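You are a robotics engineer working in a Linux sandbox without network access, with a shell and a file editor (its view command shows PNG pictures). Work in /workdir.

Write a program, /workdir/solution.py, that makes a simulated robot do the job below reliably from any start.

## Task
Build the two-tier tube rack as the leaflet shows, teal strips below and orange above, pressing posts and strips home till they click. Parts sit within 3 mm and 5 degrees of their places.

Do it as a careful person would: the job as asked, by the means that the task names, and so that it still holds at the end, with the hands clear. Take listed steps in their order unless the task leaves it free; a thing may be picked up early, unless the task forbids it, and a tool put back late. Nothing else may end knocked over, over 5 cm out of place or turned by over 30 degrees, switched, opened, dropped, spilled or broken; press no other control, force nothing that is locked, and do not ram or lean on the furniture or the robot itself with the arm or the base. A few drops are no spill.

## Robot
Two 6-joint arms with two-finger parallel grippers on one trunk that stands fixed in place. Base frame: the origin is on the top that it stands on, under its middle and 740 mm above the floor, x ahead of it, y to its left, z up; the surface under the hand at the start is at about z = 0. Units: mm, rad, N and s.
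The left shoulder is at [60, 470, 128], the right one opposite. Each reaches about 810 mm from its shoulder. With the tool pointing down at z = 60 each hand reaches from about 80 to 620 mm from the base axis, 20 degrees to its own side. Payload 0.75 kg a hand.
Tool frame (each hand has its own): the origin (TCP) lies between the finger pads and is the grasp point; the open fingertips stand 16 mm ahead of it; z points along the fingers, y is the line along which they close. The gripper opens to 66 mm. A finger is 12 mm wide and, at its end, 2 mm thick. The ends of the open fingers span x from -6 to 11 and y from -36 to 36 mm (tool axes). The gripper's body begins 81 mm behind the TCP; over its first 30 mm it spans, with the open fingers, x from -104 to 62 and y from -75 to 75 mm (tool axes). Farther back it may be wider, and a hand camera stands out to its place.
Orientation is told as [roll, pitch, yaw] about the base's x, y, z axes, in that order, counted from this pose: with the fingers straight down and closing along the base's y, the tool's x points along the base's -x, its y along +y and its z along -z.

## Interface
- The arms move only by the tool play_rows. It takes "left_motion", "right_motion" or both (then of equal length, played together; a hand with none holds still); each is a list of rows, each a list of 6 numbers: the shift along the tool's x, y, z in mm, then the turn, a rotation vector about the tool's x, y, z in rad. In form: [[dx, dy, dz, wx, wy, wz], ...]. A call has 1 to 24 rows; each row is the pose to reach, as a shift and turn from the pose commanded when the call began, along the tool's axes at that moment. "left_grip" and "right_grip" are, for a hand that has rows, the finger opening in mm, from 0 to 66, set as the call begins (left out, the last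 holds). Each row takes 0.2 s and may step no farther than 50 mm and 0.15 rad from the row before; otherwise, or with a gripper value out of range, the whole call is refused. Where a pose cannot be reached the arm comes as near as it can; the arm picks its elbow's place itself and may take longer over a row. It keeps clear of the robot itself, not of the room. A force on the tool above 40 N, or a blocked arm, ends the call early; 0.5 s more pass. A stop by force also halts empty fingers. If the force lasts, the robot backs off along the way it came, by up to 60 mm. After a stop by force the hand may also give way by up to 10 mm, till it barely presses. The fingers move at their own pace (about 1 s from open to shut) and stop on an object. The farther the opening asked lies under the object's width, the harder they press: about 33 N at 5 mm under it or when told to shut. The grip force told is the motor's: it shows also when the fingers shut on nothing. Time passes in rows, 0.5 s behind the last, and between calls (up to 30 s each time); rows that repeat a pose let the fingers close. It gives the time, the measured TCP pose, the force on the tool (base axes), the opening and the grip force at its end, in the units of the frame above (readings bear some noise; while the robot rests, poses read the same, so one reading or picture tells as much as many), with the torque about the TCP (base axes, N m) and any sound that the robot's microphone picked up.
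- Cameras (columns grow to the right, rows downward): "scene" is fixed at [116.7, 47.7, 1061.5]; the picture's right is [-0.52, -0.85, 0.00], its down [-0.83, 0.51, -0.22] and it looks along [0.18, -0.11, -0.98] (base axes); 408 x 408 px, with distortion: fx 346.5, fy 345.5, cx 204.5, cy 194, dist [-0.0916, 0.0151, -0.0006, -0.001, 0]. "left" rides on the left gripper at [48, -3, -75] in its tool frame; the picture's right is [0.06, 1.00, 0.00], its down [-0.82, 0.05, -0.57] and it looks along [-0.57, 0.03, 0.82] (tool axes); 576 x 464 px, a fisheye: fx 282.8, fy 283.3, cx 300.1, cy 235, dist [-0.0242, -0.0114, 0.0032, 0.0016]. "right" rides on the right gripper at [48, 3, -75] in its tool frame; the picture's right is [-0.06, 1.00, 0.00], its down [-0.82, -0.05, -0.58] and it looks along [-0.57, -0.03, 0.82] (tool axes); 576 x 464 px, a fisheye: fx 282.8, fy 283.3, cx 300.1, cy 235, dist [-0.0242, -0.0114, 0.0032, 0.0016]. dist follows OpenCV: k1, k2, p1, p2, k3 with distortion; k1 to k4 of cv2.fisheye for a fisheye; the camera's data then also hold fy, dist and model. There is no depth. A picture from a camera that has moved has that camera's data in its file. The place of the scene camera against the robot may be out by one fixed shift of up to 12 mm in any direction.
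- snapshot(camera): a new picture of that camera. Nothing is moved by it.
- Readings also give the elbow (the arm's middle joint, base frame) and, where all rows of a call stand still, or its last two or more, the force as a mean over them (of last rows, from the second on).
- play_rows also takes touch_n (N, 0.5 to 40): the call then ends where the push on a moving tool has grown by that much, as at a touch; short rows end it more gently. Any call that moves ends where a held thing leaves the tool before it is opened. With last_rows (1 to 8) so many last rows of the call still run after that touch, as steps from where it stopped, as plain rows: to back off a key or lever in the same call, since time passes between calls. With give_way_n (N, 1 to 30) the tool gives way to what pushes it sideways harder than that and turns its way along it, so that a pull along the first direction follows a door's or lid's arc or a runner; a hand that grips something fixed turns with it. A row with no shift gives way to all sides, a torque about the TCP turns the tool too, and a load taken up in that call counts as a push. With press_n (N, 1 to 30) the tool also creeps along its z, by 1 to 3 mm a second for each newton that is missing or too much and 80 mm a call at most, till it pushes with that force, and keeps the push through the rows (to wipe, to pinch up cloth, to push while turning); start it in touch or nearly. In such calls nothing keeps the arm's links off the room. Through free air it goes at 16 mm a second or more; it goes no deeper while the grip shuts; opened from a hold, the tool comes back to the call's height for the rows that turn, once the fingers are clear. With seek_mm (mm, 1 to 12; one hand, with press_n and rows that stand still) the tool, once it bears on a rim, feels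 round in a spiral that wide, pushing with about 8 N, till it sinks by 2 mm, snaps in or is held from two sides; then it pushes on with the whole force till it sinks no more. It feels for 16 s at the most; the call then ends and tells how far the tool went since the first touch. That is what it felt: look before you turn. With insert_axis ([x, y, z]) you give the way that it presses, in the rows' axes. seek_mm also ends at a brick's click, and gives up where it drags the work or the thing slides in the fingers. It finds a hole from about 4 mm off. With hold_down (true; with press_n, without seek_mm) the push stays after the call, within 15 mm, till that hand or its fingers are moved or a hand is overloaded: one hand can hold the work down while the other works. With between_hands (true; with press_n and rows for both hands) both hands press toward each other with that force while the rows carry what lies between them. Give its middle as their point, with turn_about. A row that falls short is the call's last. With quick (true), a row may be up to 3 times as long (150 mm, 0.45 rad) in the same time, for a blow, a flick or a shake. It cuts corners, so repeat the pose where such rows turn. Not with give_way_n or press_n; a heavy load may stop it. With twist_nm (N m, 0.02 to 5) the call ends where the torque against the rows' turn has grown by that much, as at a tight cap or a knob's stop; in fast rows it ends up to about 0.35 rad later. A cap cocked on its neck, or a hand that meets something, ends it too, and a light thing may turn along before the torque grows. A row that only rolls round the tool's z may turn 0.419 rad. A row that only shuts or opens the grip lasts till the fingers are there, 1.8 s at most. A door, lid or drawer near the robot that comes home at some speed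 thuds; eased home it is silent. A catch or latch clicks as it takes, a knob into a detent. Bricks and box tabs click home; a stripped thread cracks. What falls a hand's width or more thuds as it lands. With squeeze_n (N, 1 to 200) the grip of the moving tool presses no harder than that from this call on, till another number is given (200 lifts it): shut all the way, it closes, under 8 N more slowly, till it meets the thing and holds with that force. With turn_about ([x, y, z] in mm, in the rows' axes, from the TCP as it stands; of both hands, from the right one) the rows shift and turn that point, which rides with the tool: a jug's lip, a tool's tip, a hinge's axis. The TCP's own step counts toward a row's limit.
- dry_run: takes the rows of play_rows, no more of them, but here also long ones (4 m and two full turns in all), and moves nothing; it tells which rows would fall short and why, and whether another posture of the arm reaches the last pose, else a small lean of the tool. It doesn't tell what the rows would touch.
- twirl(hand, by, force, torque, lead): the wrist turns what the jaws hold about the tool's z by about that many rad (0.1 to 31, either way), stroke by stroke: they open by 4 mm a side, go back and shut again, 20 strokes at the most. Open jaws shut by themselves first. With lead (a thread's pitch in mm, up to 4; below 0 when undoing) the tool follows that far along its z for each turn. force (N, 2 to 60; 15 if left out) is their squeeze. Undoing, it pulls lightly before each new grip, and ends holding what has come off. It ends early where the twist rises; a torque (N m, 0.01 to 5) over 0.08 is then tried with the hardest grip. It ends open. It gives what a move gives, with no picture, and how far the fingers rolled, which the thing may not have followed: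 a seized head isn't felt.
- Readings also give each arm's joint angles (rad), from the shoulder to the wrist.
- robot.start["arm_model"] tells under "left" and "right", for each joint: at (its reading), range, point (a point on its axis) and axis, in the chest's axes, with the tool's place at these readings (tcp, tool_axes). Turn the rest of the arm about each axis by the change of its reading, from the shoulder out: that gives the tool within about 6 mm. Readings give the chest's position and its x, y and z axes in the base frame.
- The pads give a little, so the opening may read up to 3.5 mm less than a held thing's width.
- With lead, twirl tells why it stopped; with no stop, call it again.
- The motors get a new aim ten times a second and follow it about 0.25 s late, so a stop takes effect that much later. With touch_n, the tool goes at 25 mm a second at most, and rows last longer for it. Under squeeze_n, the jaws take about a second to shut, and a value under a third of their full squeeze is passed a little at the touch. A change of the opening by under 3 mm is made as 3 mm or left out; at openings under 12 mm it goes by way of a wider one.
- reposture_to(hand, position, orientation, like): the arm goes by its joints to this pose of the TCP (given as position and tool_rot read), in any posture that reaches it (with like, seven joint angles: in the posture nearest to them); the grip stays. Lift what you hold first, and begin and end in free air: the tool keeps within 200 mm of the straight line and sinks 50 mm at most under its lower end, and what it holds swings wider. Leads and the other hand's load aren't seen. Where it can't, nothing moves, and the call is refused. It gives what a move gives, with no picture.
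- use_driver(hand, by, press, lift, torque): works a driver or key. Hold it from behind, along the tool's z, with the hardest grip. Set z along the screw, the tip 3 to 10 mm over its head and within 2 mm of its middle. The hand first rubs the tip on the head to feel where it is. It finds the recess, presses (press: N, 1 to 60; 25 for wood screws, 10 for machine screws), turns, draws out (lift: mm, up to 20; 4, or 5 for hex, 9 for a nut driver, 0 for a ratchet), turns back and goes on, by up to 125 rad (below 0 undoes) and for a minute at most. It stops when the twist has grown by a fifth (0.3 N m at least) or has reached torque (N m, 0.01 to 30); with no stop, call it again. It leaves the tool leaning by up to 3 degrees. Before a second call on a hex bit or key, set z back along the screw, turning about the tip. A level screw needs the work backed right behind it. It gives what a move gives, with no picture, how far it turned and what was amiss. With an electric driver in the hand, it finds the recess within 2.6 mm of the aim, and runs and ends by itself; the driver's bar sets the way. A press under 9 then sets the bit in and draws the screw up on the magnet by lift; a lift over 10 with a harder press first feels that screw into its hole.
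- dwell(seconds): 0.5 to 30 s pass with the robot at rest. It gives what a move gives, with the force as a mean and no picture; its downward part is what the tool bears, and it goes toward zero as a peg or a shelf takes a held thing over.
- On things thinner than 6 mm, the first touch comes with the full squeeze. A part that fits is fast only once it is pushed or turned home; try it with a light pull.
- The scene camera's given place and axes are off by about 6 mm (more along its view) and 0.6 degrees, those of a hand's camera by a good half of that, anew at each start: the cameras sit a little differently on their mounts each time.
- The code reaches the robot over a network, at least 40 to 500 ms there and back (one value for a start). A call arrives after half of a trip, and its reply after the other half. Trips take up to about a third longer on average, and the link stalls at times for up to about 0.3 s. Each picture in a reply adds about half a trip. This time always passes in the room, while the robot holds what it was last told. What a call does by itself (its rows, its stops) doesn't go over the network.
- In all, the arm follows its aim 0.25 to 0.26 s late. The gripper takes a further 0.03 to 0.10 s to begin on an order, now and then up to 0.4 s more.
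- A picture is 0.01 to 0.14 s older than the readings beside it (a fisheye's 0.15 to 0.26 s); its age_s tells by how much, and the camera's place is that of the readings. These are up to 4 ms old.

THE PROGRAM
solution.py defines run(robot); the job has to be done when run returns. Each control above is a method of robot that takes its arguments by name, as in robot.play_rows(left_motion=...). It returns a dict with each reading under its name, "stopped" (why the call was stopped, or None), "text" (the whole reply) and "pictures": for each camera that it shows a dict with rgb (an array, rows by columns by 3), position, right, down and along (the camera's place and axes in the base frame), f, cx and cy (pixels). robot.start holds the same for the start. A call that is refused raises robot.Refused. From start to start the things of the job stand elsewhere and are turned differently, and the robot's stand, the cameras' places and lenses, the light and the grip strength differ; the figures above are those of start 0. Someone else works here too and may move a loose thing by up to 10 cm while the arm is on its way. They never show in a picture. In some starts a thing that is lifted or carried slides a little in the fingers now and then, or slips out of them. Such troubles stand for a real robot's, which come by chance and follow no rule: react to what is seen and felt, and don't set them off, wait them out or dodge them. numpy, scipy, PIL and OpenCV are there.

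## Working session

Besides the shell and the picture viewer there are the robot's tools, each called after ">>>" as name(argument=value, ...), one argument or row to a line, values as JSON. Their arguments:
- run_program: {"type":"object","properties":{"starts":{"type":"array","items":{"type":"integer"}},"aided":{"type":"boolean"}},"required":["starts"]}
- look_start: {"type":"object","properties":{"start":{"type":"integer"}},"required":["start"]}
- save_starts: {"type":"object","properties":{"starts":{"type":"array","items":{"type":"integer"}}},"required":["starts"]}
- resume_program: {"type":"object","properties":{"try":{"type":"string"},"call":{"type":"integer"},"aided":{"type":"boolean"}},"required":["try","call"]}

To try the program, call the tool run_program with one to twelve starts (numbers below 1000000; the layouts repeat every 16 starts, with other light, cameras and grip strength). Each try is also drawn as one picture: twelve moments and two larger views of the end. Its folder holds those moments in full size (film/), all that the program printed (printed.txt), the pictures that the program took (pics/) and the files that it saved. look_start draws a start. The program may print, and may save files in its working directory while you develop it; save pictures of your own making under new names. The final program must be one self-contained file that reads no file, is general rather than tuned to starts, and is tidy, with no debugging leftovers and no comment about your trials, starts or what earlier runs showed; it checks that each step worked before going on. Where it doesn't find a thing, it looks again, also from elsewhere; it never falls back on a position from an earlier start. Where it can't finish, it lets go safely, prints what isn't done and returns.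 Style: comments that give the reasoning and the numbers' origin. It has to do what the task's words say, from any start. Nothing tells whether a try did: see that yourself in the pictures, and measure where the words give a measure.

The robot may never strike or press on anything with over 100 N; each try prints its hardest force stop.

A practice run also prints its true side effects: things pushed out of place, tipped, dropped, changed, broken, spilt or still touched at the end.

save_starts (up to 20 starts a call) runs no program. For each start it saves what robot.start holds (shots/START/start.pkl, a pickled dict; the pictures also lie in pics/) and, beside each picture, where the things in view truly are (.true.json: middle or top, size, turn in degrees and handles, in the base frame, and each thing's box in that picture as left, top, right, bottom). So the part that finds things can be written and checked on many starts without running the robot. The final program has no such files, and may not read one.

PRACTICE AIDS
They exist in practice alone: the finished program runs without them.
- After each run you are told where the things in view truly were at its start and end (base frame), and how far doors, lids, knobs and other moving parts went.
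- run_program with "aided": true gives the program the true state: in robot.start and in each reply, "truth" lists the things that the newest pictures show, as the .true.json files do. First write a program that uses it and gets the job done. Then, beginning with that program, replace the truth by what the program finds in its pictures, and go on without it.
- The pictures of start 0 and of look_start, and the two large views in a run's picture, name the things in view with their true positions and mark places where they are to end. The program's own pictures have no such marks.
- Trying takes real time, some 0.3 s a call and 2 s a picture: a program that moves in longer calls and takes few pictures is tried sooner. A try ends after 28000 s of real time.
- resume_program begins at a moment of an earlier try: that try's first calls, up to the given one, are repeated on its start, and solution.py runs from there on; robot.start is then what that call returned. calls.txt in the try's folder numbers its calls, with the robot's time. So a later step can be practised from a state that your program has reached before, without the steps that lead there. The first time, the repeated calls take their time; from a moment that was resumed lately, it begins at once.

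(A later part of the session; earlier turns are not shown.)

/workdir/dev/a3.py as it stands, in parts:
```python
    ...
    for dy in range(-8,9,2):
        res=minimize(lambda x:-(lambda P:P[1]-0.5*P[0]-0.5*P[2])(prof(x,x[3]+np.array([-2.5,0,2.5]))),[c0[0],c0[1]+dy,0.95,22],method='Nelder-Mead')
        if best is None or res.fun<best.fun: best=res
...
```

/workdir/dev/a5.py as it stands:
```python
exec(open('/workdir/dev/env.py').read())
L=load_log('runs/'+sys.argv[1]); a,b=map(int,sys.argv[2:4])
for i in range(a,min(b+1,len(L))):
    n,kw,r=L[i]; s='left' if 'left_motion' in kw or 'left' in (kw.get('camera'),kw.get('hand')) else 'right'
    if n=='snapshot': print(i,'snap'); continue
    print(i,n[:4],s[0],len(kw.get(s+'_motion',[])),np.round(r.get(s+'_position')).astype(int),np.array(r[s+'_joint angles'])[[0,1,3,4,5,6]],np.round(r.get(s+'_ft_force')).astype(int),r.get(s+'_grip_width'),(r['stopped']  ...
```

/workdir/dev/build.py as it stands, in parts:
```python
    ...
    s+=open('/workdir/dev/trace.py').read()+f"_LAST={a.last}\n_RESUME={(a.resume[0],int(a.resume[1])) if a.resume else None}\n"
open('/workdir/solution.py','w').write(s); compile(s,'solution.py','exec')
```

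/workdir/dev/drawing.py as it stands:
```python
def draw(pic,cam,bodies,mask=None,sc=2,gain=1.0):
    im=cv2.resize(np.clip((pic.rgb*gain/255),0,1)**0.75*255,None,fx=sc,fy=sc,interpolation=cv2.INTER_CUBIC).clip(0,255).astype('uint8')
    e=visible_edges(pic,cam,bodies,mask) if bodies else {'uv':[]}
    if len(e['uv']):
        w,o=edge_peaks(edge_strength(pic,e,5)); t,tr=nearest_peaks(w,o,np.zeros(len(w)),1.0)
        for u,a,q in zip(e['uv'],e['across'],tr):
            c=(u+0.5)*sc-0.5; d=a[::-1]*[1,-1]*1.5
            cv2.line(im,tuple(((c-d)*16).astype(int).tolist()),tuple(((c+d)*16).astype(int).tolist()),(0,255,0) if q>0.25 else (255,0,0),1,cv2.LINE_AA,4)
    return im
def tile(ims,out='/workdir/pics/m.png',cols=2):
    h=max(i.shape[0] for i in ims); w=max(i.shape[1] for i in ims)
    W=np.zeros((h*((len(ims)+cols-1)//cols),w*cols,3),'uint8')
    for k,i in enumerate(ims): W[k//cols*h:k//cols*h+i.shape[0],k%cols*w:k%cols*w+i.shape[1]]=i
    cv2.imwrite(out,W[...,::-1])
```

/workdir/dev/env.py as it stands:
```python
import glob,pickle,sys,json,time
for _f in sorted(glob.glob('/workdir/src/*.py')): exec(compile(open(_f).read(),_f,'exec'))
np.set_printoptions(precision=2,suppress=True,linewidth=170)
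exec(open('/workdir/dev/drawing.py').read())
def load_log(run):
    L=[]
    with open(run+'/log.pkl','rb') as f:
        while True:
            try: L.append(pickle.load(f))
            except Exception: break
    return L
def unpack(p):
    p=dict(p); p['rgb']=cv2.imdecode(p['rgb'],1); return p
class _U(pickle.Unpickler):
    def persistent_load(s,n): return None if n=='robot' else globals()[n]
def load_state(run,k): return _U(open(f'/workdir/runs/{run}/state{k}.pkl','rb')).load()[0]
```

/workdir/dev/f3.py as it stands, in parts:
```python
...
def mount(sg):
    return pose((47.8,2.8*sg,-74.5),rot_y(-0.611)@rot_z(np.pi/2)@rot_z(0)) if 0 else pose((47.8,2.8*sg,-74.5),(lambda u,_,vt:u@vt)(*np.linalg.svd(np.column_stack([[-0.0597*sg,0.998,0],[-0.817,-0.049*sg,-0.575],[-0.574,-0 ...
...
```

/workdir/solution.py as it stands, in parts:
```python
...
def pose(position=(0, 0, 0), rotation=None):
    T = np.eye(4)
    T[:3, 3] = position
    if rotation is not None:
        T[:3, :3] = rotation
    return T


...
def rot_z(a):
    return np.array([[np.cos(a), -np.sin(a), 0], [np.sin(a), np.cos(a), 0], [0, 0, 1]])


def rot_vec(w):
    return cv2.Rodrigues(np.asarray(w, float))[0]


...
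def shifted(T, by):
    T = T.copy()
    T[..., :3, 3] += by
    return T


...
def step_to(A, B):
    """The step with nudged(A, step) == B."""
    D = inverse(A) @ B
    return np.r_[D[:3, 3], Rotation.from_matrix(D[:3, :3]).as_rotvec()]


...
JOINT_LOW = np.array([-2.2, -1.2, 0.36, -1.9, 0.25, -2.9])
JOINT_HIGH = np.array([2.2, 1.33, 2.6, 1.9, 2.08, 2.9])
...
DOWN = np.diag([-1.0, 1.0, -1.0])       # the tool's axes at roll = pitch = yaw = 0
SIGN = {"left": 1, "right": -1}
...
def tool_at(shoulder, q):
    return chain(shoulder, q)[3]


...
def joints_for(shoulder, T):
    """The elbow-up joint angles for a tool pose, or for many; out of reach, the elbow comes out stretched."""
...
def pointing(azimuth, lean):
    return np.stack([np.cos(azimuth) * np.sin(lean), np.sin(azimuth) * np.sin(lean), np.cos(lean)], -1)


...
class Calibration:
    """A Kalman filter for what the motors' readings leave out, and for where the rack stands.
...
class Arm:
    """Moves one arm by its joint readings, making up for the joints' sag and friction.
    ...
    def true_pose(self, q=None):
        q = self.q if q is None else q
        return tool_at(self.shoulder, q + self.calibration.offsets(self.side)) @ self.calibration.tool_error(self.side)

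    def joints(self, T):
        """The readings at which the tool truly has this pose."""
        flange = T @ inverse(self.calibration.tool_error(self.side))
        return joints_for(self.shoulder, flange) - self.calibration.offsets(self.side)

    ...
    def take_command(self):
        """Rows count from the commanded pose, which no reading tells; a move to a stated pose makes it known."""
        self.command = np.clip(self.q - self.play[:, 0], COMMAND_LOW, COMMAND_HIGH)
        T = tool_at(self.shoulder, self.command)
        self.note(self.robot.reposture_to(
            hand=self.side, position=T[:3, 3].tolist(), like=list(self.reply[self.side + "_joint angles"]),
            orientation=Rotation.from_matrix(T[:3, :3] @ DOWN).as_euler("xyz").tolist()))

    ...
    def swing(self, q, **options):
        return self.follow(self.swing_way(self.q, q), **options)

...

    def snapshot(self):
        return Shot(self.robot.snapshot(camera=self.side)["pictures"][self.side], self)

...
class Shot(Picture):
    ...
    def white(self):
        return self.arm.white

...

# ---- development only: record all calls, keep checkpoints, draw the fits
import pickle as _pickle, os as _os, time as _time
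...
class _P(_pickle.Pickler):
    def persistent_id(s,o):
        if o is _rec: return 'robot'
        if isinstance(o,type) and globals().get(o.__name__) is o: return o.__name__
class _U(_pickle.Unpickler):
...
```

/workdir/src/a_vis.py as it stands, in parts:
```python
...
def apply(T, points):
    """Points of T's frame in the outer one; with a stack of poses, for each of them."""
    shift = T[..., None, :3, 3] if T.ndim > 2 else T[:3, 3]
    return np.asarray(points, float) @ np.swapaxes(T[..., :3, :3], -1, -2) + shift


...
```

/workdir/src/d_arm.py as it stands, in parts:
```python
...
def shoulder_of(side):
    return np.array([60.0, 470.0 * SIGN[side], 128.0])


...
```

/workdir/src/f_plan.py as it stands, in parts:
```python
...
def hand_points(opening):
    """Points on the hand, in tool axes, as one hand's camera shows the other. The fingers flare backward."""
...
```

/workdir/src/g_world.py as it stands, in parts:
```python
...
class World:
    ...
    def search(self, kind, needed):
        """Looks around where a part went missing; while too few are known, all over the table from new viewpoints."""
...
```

```bash
cd /workdir; python3 dev/a5.py 016_start7 668 678 | cut -c1-150; python3 dev/a5.py 016_start7 780 790 | cut -c1-150;  python3 dev/a5.py 016_start8 845 850 | cut -c1-150; python3 - <<'E'
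exec(open('/workdir/dev/env.py').read())
L=load_log('runs/016_start8')
n,kw,r=L[848]
print(r['text'])
print(r['right_tool_rot'])
print(json.dumps(L[0][2]['arm_model']['right'])[:1500])
print(L[0][2].keys())
E
```

```text
668 snap
669 play r 13 [ 214 -426   83] [ 0.7  -0.27  2.46 -0.34  1.36 -0.6 ] [5 5 0] 66.1  []
670 snap
671 play r 11 [ 186 -425  100] [ 0.73 -0.36  2.48 -0.26  1.47 -0.57] [1 0 4] 66.1  ['right hand out of reach, approached as far as the arm can: r']
672 repo r 0 [ 186 -426   99] [ 0.73 -0.36  2.48 -0.26  1.47 -0.56] [3 3 1] 66.1  []
673 snap
674 play r 6 [ 187 -425   99] [ 0.73 -0.36  2.48 -0.26  1.47 -0.57] [0 3 1] 23.6  ['right hand out of reach, approached as far as the arm can: r']
675 repo r 0 [ 187 -426   98] [ 0.73 -0.36  2.48 -0.26  1.46 -0.57] [3 1 0] 23.6  []
676 play r 4 [ 187 -427   87] [ 0.73 -0.33  2.5  -0.27  1.42 -0.55] [2 0 4] 23.6  ['right hand out of reach, approached as far as the arm can: r']
677 repo r 0 [ 188 -427   86] [ 0.73 -0.33  2.5  -0.27  1.41 -0.55] [3 3 2] 23.6  []
678 play r 4 [ 188 -426   84] [ 0.73 -0.33  2.51 -0.27  1.4  -0.55] [1 1 4] 23.6  ['right hand out of reach, approached as far as the arm can: r']
780 play r 4 [ 185 -410   83] [ 0.54 -0.55  2.58 -0.07  1.24 -0.8 ] [3 5 2] 24.5  ['right hand out of reach, approached as far as the arm can: r']
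781 repo r 0 [ 184 -411   83] [ 0.54 -0.55  2.58 -0.07  1.24 -0.8 ] [ 0  2 -3] 24.5  []
782 play r 3 [ 185 -411   83] [ 0.54 -0.55  2.58 -0.07  1.24 -0.8 ] [2 2 1] 24.5  ['right hand out of reach, approached as far as the arm can: r']
783 repo r 0 [ 184 -411   84] [ 0.54 -0.55  2.58 -0.07  1.24 -0.8 ] [ 1  4 -1] 24.5  []
784 play r 10 [ 184 -412   84] [ 0.54 -0.55  2.58 -0.07  1.24 -0.8 ] [ 1  3 -2] 24.5  ['right hand out of reach, approached as far as the arm can: r']
785 play r 13 [ 210 -435  331] [ 0.16 -0.59  1.75  0.06  2.   -0.04] [-4  1 -7] 66.1  []
845 play r 13 [ 229 -404   82] [ 0.73 -0.31  2.46 -0.34  1.25 -0.68] [4 4 1] 66.0  []
846 snap
847 play r 24 [ 203 -411  166] [ 0.74 -0.54  2.32 -0.27  1.59  1.8 ] [5 3 2] 66.0  []
848 play r 13 [ 202 -411   89] [ 0.73 -0.43  2.52 -0.27  1.3   2.5 ] [0 0 4] 66.0  ['right hand out of reach, approached as far as the arm can: r']
849 play r 20 [ 216 -439  328] [ 0.22 -0.61  1.77 -0.02  1.95  0.04] [-1  2 -7] 66.0  []
clock: 1124.1
left_position: [212.9, 445.9, 346.4]
left_tool_rot: [0.047, -0.005, -0.175]
left_ft_force: [0.7, 0.3, -0.1]
left_torque: [0.01, 0.0, -0.02]
left_grip_width: 66.0
left_grip_force: 0.0
left_joint angles: [0.216, -0.579, 0.0, 1.686, -0.052, 2.032, 0.017]
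left_elbow: [-52.1, 495.1, 412.0]
right_position: [201.5, -411.3, 89.1]
right_tool_rot: [0.037, -0.346, -1.677]
right_ft_force: [0.3, 0.4, 4.4]
right_torque: [-0.05, 0.14, 0.02]
right_grip_width: 66.0
right_grip_force: 0.0
right_joint angles: [0.731, -0.429, 0.0, 2.519, -0.267, 1.299, 2.505]
right_elbow: [7.1, -517.0, 426.0]
right hand out of reach, approached as far as the arm can: row 10 (row 10: the arm would meet the robot's body; short by 20.0 mm and 0.0 rad)
right joints allow a turn about the tool's z of: [0.524, 0.0]
chest position: [-0.1, -0.0, 127.8]
chest axes: [[1.0, 0.0, 0.0], [0.0, 1.0, 0.0], [0.0, 0.0, 1.0]]
[0.037, -0.346, -1.677]
{"at": [0.52081, -0.12881, 0.0, 1.69105, 0.00052, 1.59837, 0.51644], "range": [[-3.05433, 3.05433], [-1.81514, 1.22173], [0.0, 0.0], [0.03491, 3.10669], [-3.05433, 3.05433], [-1.8326, 2.19911], [-3.05433, 3.05433]], "point": [[60.0, -470.0, -48.0], [60.0, -470.0, 0.0], [60.0, -470.0, 0.0], [77.8, -459.8, 305.2], [251.3, -360.3, 306.9], [338.0, -310.5, 307.8], [336.3, -311.5, 203.0]], "axis": [[0.0, 0.0, 1.0], [-0.4976, 0.8674, 0.0], [0.0, 0.0, 0.0], [-0.4976, 0.8674, 0.0], [0.8674, 0.4976, 0.0085], [-0.4976, 0.8674, 0.0005], [-0.0168, -0.0091, -0.9998]], "slides": [false, false, false, false, false, false, false], "tcp": [334.7, -312.3, 108.1], "tool_axes": [[-0.9999, -0.0036, 0.016], [-0.0038, 1.0, -0.009], [-0.016, -0.0091, -0.9998]]}
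dict_keys(['stopped', 'text', 'clock', 'left_position', 'left_tool_rot', 'left_ft_force', 'left_torque', 'left_grip_width', 'left_grip_force', 'left_joint angles', 'left_elbow', 'right_position', 'right_tool_rot', 'right_ft_force', 'right_torque', 'right_grip_width', 'right_grip_force', 'right_joint angles', 'right_elbow', 'chest position', 'chest axes', 'truth', 'pictures', 'arm_model'])
```

View /workdir/runs/016_start8/film.png

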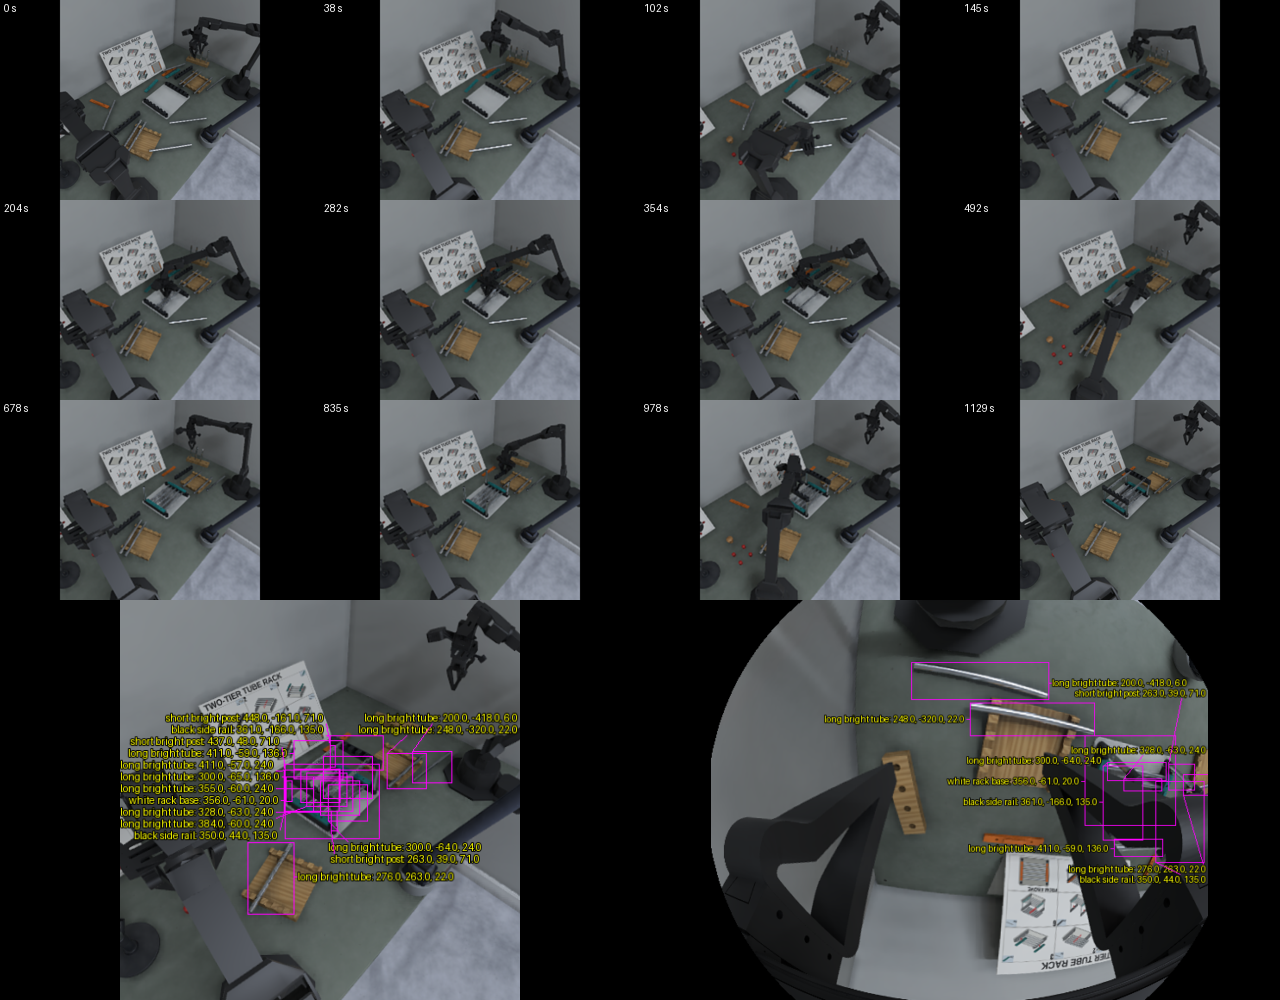

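```bash
cd /workdir; cat > dev/x5.py <<'E'


import pickle
def run(robot):
    cv2.setNumThreads(1)
    cal=Calibration()
    seed=int(abs(robot.start['right_position'][0]*1000+robot.start['left_position'][1]*77))%100000
    rng=np.random.default_rng(seed)
    arms=[Arm(robot,s,cal) for s in SIGN]
    for arm in arms:
        arm.take_command(); k=SIGN[arm.side]
        arm.swing(arm.joints(pose((215, 440 * k, 330), rot_z(-0.2 * k) @ DOWN)))
    out=[]
    arm=arms[1]
    while len(out)<500:
        r=rng.uniform(100,250); az=rng.uniform(-0.4,1.6)
        d=rng.uniform(0,2*np.pi); tilt=rng.uniform(0,0.85)
        R=rot_vec(tilt*pointing(d,np.pi/2))@rot_z(rng.uniform(-np.pi,np.pi))@DOWN
        T=pose(arm.shoulder*[1,1,0]+r*pointing(az,np.pi/2)+Z*10,R)
        zs=np.arange(150,-1,-10.)
        Ts=np.array([shifted(T,Z*z) for z in zs])
        q=joints_for(arm.shoulder,Ts)
        hi=JOINT_HIGH+[0,0,0.25,0,0,0]
        if (q<JOINT_LOW).any() or (q>hi).any(): continue
        start=tool_at(arm.shoulder,arm.command)
        way=[tool_at(arm.shoulder,x) for x in np.linspace(arm.command,q[0],8)[1:-1]]+list(Ts)
        try:
            t=robot.dry_run(right_motion=[step_to(start,x).tolist() for x in way])['text']
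        except robot.Refused as e:
            t='REFUSED '+str(e)
        out.append((T,t))
        if len(out)%50==0: pickle.dump(out,open('dry.pkl','wb'))
E
cat src/*.py dev/x5.py > solution.py; python3 -c "compile(open('solution.py').read(),'s','exec')"
```

```text
(no output)
```

>>> run_program(
  starts=[7,8],
  aided=true,
)

```text
start 7: the program ran to its end; ended at 85 s after 504 calls; force stops 0; side effects: none; picture: runs/017_start7/film.png
truly, at the start (base frame, mm): white rack base middle [369.0, -54.0, 20.0], turned -86.0 degrees; long bright tube middle [170.0, 181.0, 10.0], turned -130.0 degrees; long bright tube middle [279.0, 220.0, 22.0], turned -85.0 degrees; long bright tube middle [310.0, 222.0, 22.0], turned -85.0 degrees; long bright tube middle [341.0, 225.0, 22.0], turned -85.0 degrees; long bright tube middle [372.0, 227.0, 22.0], turned -85.0 degrees; long bright tube middle [200.0, -192.0, 6.0], turned -77.0 degrees; long bright tube middle [186.0, -453.0, 6.0], turned 80.0 degrees; long bright tube middle [310.0, -320.0, 22.0], turned -90.0 degrees; long bright tube middle [588.0, -447.0, 14.0], turned -52.0 degrees; long bright tube middle [372.0, -320.0, 22.0], turned -90.0 degrees; black side rail middle [474.0, 206.0, 17.0], turned -24.0 degrees; black side rail middle [430.0, -310.0, 17.0], turned 0.0 degrees; short bright post middle [255.0, -481.0, 71.0], turned 89.0 degrees; short bright post middle [301.0, -482.0, 71.0], turned 89.0 degrees; short bright post middle [347.0, -483.0, 71.0], turned 89.0 degrees
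truly, at the end (base frame, mm): white rack base middle [369.0, -54.0, 20.0], turned -86.0 degrees; long bright tube middle [170.0, 181.0, 10.0], turned -130.0 degrees; long bright tube middle [279.0, 220.0, 22.0], turned -85.0 degrees; long bright tube middle [310.0, 222.0, 22.0], turned -85.0 degrees; long bright tube middle [341.0, 225.0, 22.0], turned -85.0 degrees; long bright tube middle [372.0, 227.0, 22.0], turned -85.0 degrees; long bright tube middle [200.0, -192.0, 6.0], turned -77.0 degrees; long bright tube middle [186.0, -453.0, 6.0], turned 80.0 degrees; long bright tube middle [310.0, -320.0, 22.0], turned -90.0 degrees; long bright tube middle [588.0, -447.0, 14.0], turned -52.0 degrees; long bright tube middle [372.0, -320.0, 22.0], turned -90.0 degrees; black side rail middle [474.0, 206.0, 17.0], turned -24.0 degrees; black side rail middle [430.0, -310.0, 17.0], turned 0.0 degrees; short bright post middle [255.0, -481.0, 71.0], turned 89.0 degrees; short bright post middle [301.0, -482.0, 71.0], turned 89.0 degrees; short bright post middle [347.0, -483.0, 71.0], turned 89.0 degrees

start 8: the program ran to its end; ended at 65 s after 504 calls; force stops 0; side effects: none; picture: runs/017_start8/film.png
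truly, at the start (base frame, mm): white rack base middle [355.0, -60.0, 20.0], turned -88.0 degrees; long bright tube middle [151.0, -23.0, 6.0], turned -128.0 degrees; long bright tube middle [521.0, 264.0, 6.0], turned 126.0 degrees; long bright tube middle [112.0, 175.0, 10.0], turned -127.0 degrees; long bright tube middle [275.0, 263.0, 22.0], turned -71.0 degrees; long bright tube middle [304.0, 273.0, 22.0], turned -71.0 degrees; long bright tube middle [248.0, -320.0, 22.0], turned -90.0 degrees; long bright tube middle [200.0, -418.0, 6.0], turned -95.0 degrees; long bright tube middle [524.0, -337.0, 18.0], turned 78.0 degrees; long bright tube middle [341.0, -320.0, 22.0], turned -90.0 degrees; long bright tube middle [372.0, -320.0, 22.0], turned -90.0 degrees; black side rail middle [392.0, 230.0, 17.0], turned 1.0 degrees; black side rail middle [436.0, -346.0, 17.0], turned -4.0 degrees; short bright post middle [374.0, -546.0, 71.0], turned 103.0 degrees; short bright post middle [418.0, -536.0, 71.0], turned 103.0 degrees; short bright post middle [508.0, -514.0, 71.0], turned 103.0 degrees
truly, at the end (base frame, mm): white rack base middle [355.0, -60.0, 20.0], turned -88.0 degrees; long bright tube middle [151.0, -23.0, 6.0], turned -128.0 degrees; long bright tube middle [521.0, 264.0, 6.0], turned 126.0 degrees; long bright tube middle [112.0, 175.0, 10.0], turned -127.0 degrees; long bright tube middle [275.0, 263.0, 22.0], turned -71.0 degrees; long bright tube middle [304.0, 273.0, 22.0], turned -71.0 degrees; long bright tube middle [248.0, -320.0, 22.0], turned -90.0 degrees; long bright tube middle [200.0, -418.0, 6.0], turned -95.0 degrees; long bright tube middle [524.0, -337.0, 18.0], turned 78.0 degrees; long bright tube middle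 [341.0, -320.0, 22.0], turned -90.0 degrees; long bright tube middle [372.0, -320.0, 22.0], turned -90.0 degrees; black side rail middle [392.0, 230.0, 17.0], turned 1.0 degrees; black side rail middle [436.0, -346.0, 17.0], turned -4.0 degrees; short bright post middle [374.0, -546.0, 71.0], turned 103.0 degrees; short bright post middle [418.0, -536.0, 71.0], turned 103.0 degrees; short bright post middle [463.0, -525.0, 71.0], turned 103.0 degrees
```

```bash
cd /workdir; cat > dev/d1.py <<'E'
exec(open('/workdir/dev/env.py').read())
import re,collections
D=[]
for r in ('017_start7','017_start8'): D+=pickle.load(open(f'runs/{r}/dry.pkl','rb'))
c=collections.Counter(re.sub(r'[-\d.]+','#',t)[:110] for T,t in D)
for k,v in c.most_common(8): print(v,k)
for T,t in D[:6]: print(t[:420]); print()
E
python3 dev/d1.py
```

```text
468 every row is in reach
101 right hand would fall short: row #, #, #, #, #, #, #, #, # (row #: the arm would meet the robot's body; short 
80 right hand would fall short: row #, #, #, #, #, #, #, #, #, # (row #: the arm would meet the robot's body; sho
63 right hand would fall short: row #, #, #, #, #, #, #, # (row #: the arm would meet the robot's body; short by 
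44 right hand would fall short: row #, #, #, #, #, #, # (row #: the arm would meet the robot's body; short by # m
39 right hand would fall short: row #, #, #, #, #, #, #, #, #, #, #, #, #, #, #, # (row #: joint # at its end (# 
31 right hand would fall short: row #, #, #, # (row #: the arm would meet the robot's body; short by # mm and # r
31 right hand would fall short: row #, #, #, #, #, #, #, #, #, #, # (row #: the arm would meet the robot's body; 
every row is in reach

every row is in reach

right hand would fall short: row 20, 21, 22 (row 20: the arm would meet the robot's body; short by 5.0 mm and 0.0 rad; no clear posture reaches the last pose from here; it does with the tool turned by [-0.227, -0.035, -0.14] rad about the base axes)

right hand would fall short: row 22 (row 22: the arm would meet the robot's body; short by 8.0 mm and 0.0 rad; no clear posture reaches the last pose from here; it does with the tool turned by [-0.244, 0.087, -0.035] rad about the base axes)

right hand would fall short: row 14, 15, 16, 17, 18, 19, 20, 21, 22 (row 14: the arm would meet the robot's body; short by 11.0 mm and 0.0 rad; no clear posture reaches the last pose from here)

right hand would fall short: row 14, 15, 16, 17, 18, 19, 20, 21, 22 (row 14: the arm would meet the robot's body; short by 11.0 mm and 0.0 rad; no clear posture reaches the last pose from here)
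```

```bash
cd /workdir; cat >> dev/d1.py <<'E'
E
cat > dev/d2.py <<'E'
exec(open('/workdir/dev/env.py').read())
import re,collections
from scipy.optimize import minimize
D=[]
for r in ('017_start7','017_start8'): D+=pickle.load(open(f'runs/{r}/dry.pkl','rb'))
zs=np.arange(150,-1,-10.)
free,block,edge=[],[],[]
why=collections.Counter()
for T,t in D:
    m=re.search(r"\(row (\d+): ([^;]*); short by ([\d.]+) mm",t)
    if not m:
        if 'every row' in t: free+= [shifted(T,Z*z) for z in zs[::3]]
        continue
    k=int(m[1])-7; why[re.sub(r'[-\d.]+','#',m[2])]+=1
    if 'body' in m[2] and k>=1:
        free+=[shifted(T,Z*z) for z in zs[:k][::-3]]
        block+=[shifted(T,Z*z) for z in zs[k:k+1]]
        edge.append(shifted(T,Z*(zs[k]+min(float(m[3]),10))))
print(why,len(free),len(block))
free,block,edge=map(np.array,(free,block,edge))
sh=shoulder_of('right')
pickle.dump((free,block,edge),open('/tmp/self.pkl','wb'))
H=hand_points(66)
def rz(Ts):
    q=joints_for(sh,Ts); P=apply(Ts,H)-sh*[1,1,0]
    c,s=np.cos(q[:,0])[:,None],np.sin(q[:,0])[:,None]
    return q,P[...,0]*c+P[...,1]*s,-P[...,0]*s+P[...,1]*c,P[...,2]
q,u,v,z=rz(free)
img=np.full((900,900,3),255,np.uint8)
r=np.hypot(u,v)
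for a,b in zip(r.ravel(),z.ravel()):
    cv2.circle(img,(int(a*3),int(880-b*2.2)),1,(0,0,0),-1)
q,u,v,z=rz(edge); r=np.hypot(u,v)
for i in range(len(r)):
    j=r[i].argmin(); cv2.circle(img,(int(r[i,j]*3),int(880-z[i,j]*2.2)),2,(0,0,255),-1)
for a in range(0,300,50): cv2.putText(img,str(a),(a*3,895),0,0.5,(255,0,0))
for a in range(0,400,50): cv2.putText(img,str(a),(0,int(880-a*2.2)),0,0.5,(255,0,0))
cv2.imwrite('pics/self.png',img)
print(np.percentile(q,[0,10,50,90,100],axis=0))
E
python3 dev/d2.py
```

```text
Counter({"the arm would meet the robot's body": 466, 'joint # at its end (# is at the shoulder)': 66}) 4253 462
[[-1.34 -0.91  2.15 -1.17  0.44 -2.87]
 [-0.39 -0.68  2.26 -0.38  0.86 -2.01]
 [ 0.48 -0.34  2.43  0.02  1.31  0.22]
 [ 1.34 -0.02  2.58  0.49  1.54  2.14]
 [ 2.15  0.26  2.7   0.92  1.8   2.85]]
```

View /workdir/pics/self.png

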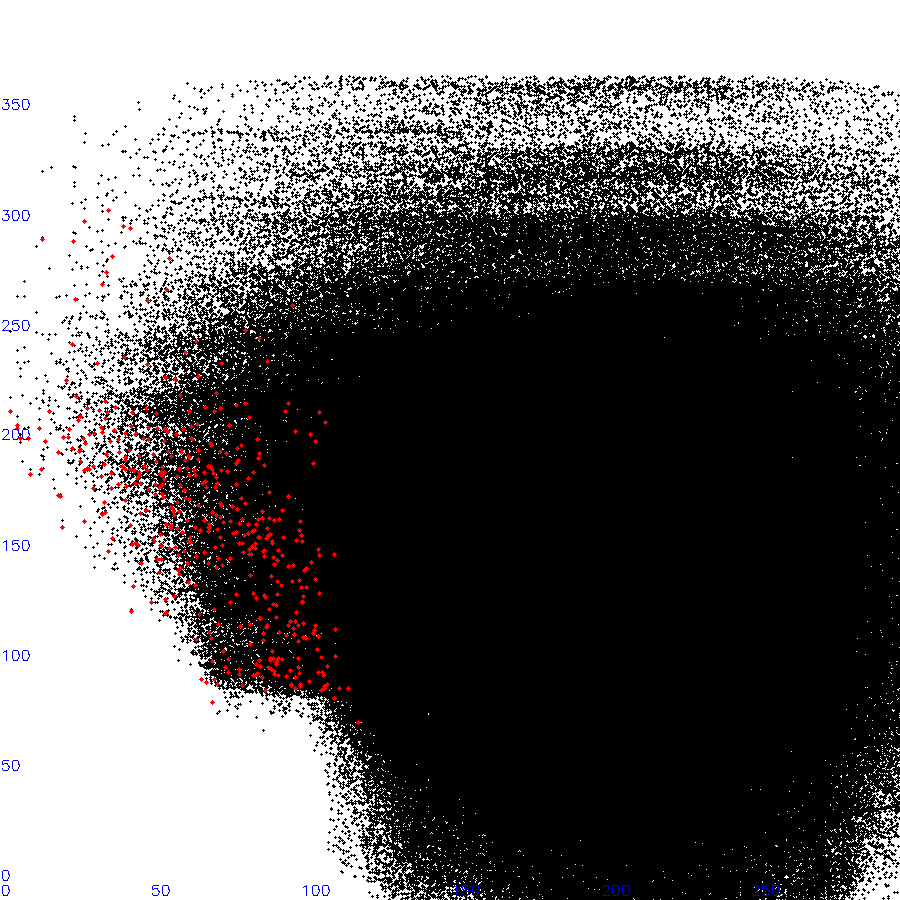

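```bash
cd /workdir; cat > dev/d3.py <<'E'
exec(open('/workdir/dev/env.py').read())
from scipy.optimize import minimize
free,block,edge=pickle.load(open('/tmp/self.pkl','rb'))
sh=shoulder_of('right')
H=hand_points(66)
def feats(Ts):
    q=joints_for(sh,Ts); P=apply(Ts,H)-sh*[1,1,0]
    c,s=np.cos(q[:,0])[:,None],np.sin(q[:,0])[:,None]
    return q,P[...,0]*c+P[...,1]*s,-P[...,0]*s+P[...,1]*c,P[...,2],P
def cyl(r,z,R,h):
    a,b=r-R,z-h
    return np.where((a>0)&(b>0),np.hypot(a,b),np.maximum(a,b))
F,E=feats(free),feats(edge)
def dist(f,p):
    q,u,v,z,P=f; r=np.hypot(u,v)
    d1=cyl(r,z,p[0],p[1]); d2=cyl(r,z,p[2],p[3])
    return np.minimum(d1,d2)
for p0 in ([100,80,55,150],):
    def loss(p):
        de=dist(E,p).min(1); df=dist(F,p).min(1)
        return np.log1p((de/4)**2).mean()+3*np.log1p((np.minimum(df,0)/4)**2).mean()
    p=minimize(loss,p0,method='Nelder-Mead',options=dict(maxfev=250)).x
    de=dist(E,p); df=dist(F,p).min(1)
    print(p,np.percentile(de.min(1),[1,10,25,50,75,90,99]),np.percentile(df,[0,1,5,10]))
    j=de.argmin(1)
    import collections
    for k,v in collections.Counter(j).most_common(14): print(H[k],v,np.percentile(de.min(1)[j==k],[10,50,90]))
# TCP itself
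r=np.hypot(*(edge[:,:2,3]-sh[:2]).T); z=edge[:,2,3]
img=np.full((600,900,3),255,np.uint8)
for a,b in zip(np.hypot(*(free[:,:2,3]-sh[:2]).T),free[:,2,3]): cv2.circle(img,(int(a*3),int(580-b*3)),1,(0,0,0),-1)
for a,b in zip(r,z): cv2.circle(img,(int(a*3),int(580-b*3)),2,(0,0,255),-1)
for a in range(0,300,50): cv2.putText(img,str(a),(a*3,595),0,0.5,(255,0,0))
for a in range(0,200,50): cv2.putText(img,str(a),(0,int(580-a*3)),0,0.5,(255,0,0))
cv2.imwrite('pics/self.png',img)
E
python3 dev/d3.py
```

```text
[112.3   86.55  53.33 136.3 ] [-11.17  -4.19  -1.65   0.21   2.63   4.63  11.32] [-18.68  -5.01   0.66   4.9 ]
[ -1.6 -33.   16. ] 32 [-1.84  0.05  4.  ]
[  8.3 -33.   16. ] 30 [-2.88 -1.3   1.53]
[-1.6 34.7 16. ] 30 [-1.65  0.58  4.1 ]
[-1.6 33.  16. ] 26 [-1.66  0.02  3.24]
[ 8.3 33.  16. ] 23 [-1.64  0.3   3.08]
[  8.3 -34.7  16. ] 21 [-1.4  -0.11  2.82]
[ -1.6 -34.7  16. ] 17 [-0.15  1.58  5.49]
[ 8.3 34.7 16. ] 15 [-0.73  1.53  3.8 ]
[ 66.  12. -66.] 14 [-12.13  -8.13  -1.16]
[ 24.42  56.54 -36.  ] 14 [-3.52 -0.47  3.37]
[ 66. -12. -66.] 13 [-12.11  -8.78  -3.07]
[ 20.08 -50.66 -22.  ] 12 [-2.77  0.72  8.28]
[-17.18  50.66 -22.  ] 11 [-2.68  0.78  6.64]
[ 16.36 -45.62 -10.  ] 10 [-3.48 -0.91  3.11]
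```

View /workdir/pics/self.png

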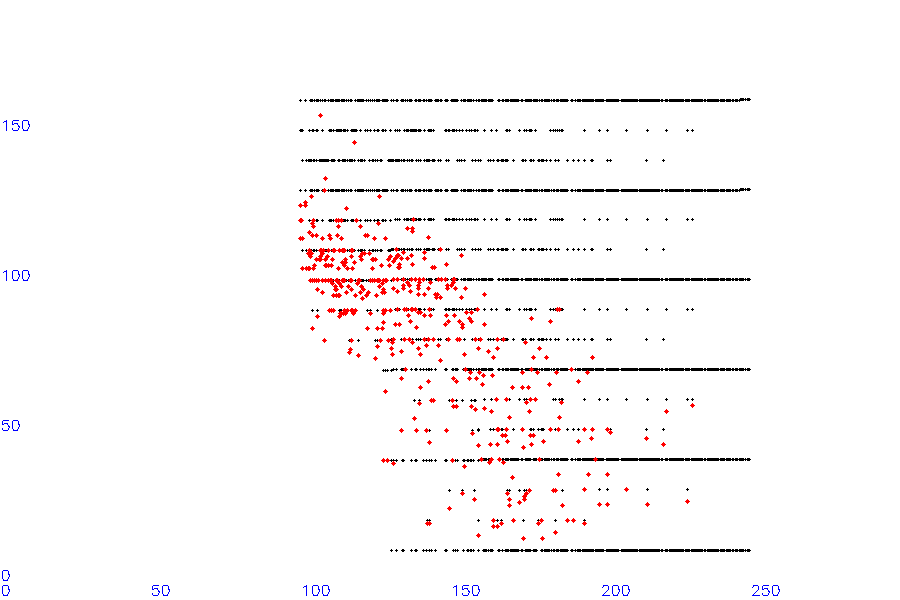

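```bash
cd /workdir; cat > dev/replay.py <<'E'
# python3 dev/replay.py RUN : replays a run with its own solution.py and saves the vision cases
import sys,os,pickle,copy,tempfile,numpy as np,cv2
run_dir=os.path.abspath('/workdir/runs/'+sys.argv[1])
L=[]
with open(run_dir+'/log.pkl','rb') as f:
    while True:
        try: L.append(pickle.load(f))
        except Exception: break
def unpack(r):
    r=dict(r)
    if r.get('pictures'): r['pictures']={k:dict(v,rgb=cv2.imdecode(v['rgb'],1)) for k,v in r['pictures'].items()}
    return r
class Refused(Exception): pass
class End(BaseException): pass
class Fake:
    Refused=Refused
    def __init__(s): s.start=unpack(L[0][2]); s.n=0
    def __getattr__(s,name):
        def call(**kw):
            s.n+=1
            if s.n>=len(L) or L[s.n][0]!=name: raise End(f'{s.n} {name}')
            return unpack(L[s.n][2])
        return call
src=open(run_dir+'/solution.py').read().split('# ---- development only')[0]
G={'__name__':'sol'}; exec(compile(src,'sol','exec'),G)
G['say']=lambda *a:None
fake=Fake(); cases=[]
def common(job,shot):
    arm=shot.arm
    n=fake.n
    while L[n][0]!='snapshot': n-=1
    return dict(run=sys.argv[1],n=n,side=arm.side,camera=shot.camera.copy(),cov=shot.cov.copy(),mount=arm.mount.copy(),opening=arm.opening,white=arm.white.copy(),tool=arm.true_pose(),
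        rack=job.calibration.rack,loose=[(t.kind,t.place.copy()) for t in job.loose],built=[(t.kind,t.place.copy()) for t in job.built],truth=L[n][2].get('truth'),pic=L[n][2]['pictures'][arm.side])
J=G['Job']
_r,_s=J.refit,J.sight_load
def refit(job,thing,shot,*a,**k):
    c=common(job,shot); c.update(what='refit',kind=thing.kind,place=thing.place.copy(),index=job.loose.index(thing),args=a,ok=False); cases.append(c)
    x=_r(job,thing,shot,*a,**k); c.update(ok=True,after=thing.place.copy()); return x
def sight_load(job,arm,shot):
    c=common(job,shot); c.update(what='load',kind=arm.load.kind,place=arm.load.place.copy(),lcov=arm.load.cov.copy(),lid=id(arm.load)); cases.append(c); keep.append(arm.load)
    x=_s(job,arm,shot); c.update(after=arm.load.place.copy()); return x
keep=[]
J.refit,J.sight_load=refit,sight_load
cv2.setNumThreads(1)
try: G['run'](fake)
except End as e: print('end at',e,'of',len(L))
print(sys.argv[1],len(cases),fake.n,len(L))
pickle.dump(cases,open(run_dir+'/cases.pkl','wb'))
E
(for s in 7 8 11 12; do python3 dev/replay.py 016_start$s; done) & (for s in 33 35 36 42; do python3 dev/replay.py 016_start$s; done); wait
```

```text
Not done: stopped in row 9 (right hand): the force on the tool passed its limit at 40 N (the readings are from after the stop); the commanded pose is now the measured one. Not built in: 10 x tube, 4 x post, 2 x teal strip, 2 x orange strip, 2 x rail.
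016_start33 0 29 30
end at 363 play_rows of 806
016_start35 47 363 806
end at 785 reposture_to of 786
016_start7 101 785 786
Not done: a tube could not be put in (stopped in row 4 (right hand): the force on the tool passed its limit at 40 N (the readings are from after the stop); the commanded pose is now the measured one). Not built in: 8 x tube, 4 x post, 2 x teal strip, 2 x orange strip, 2 x rail.
016_start36 19 172 173
end at 849 reposture_to of 850
016_start8 112 849 850
end at 596 play_rows of 753
016_start42 81 596 753
Not done: a tube could not be put in (stopped in row 23 (right hand): the arm was blocked; the commanded pose is now the measured one). Not built in: 3 x tube, 2 x orange strip.
016_start11 91 660 661
The rack is built.
016_start12 111 807 808
```

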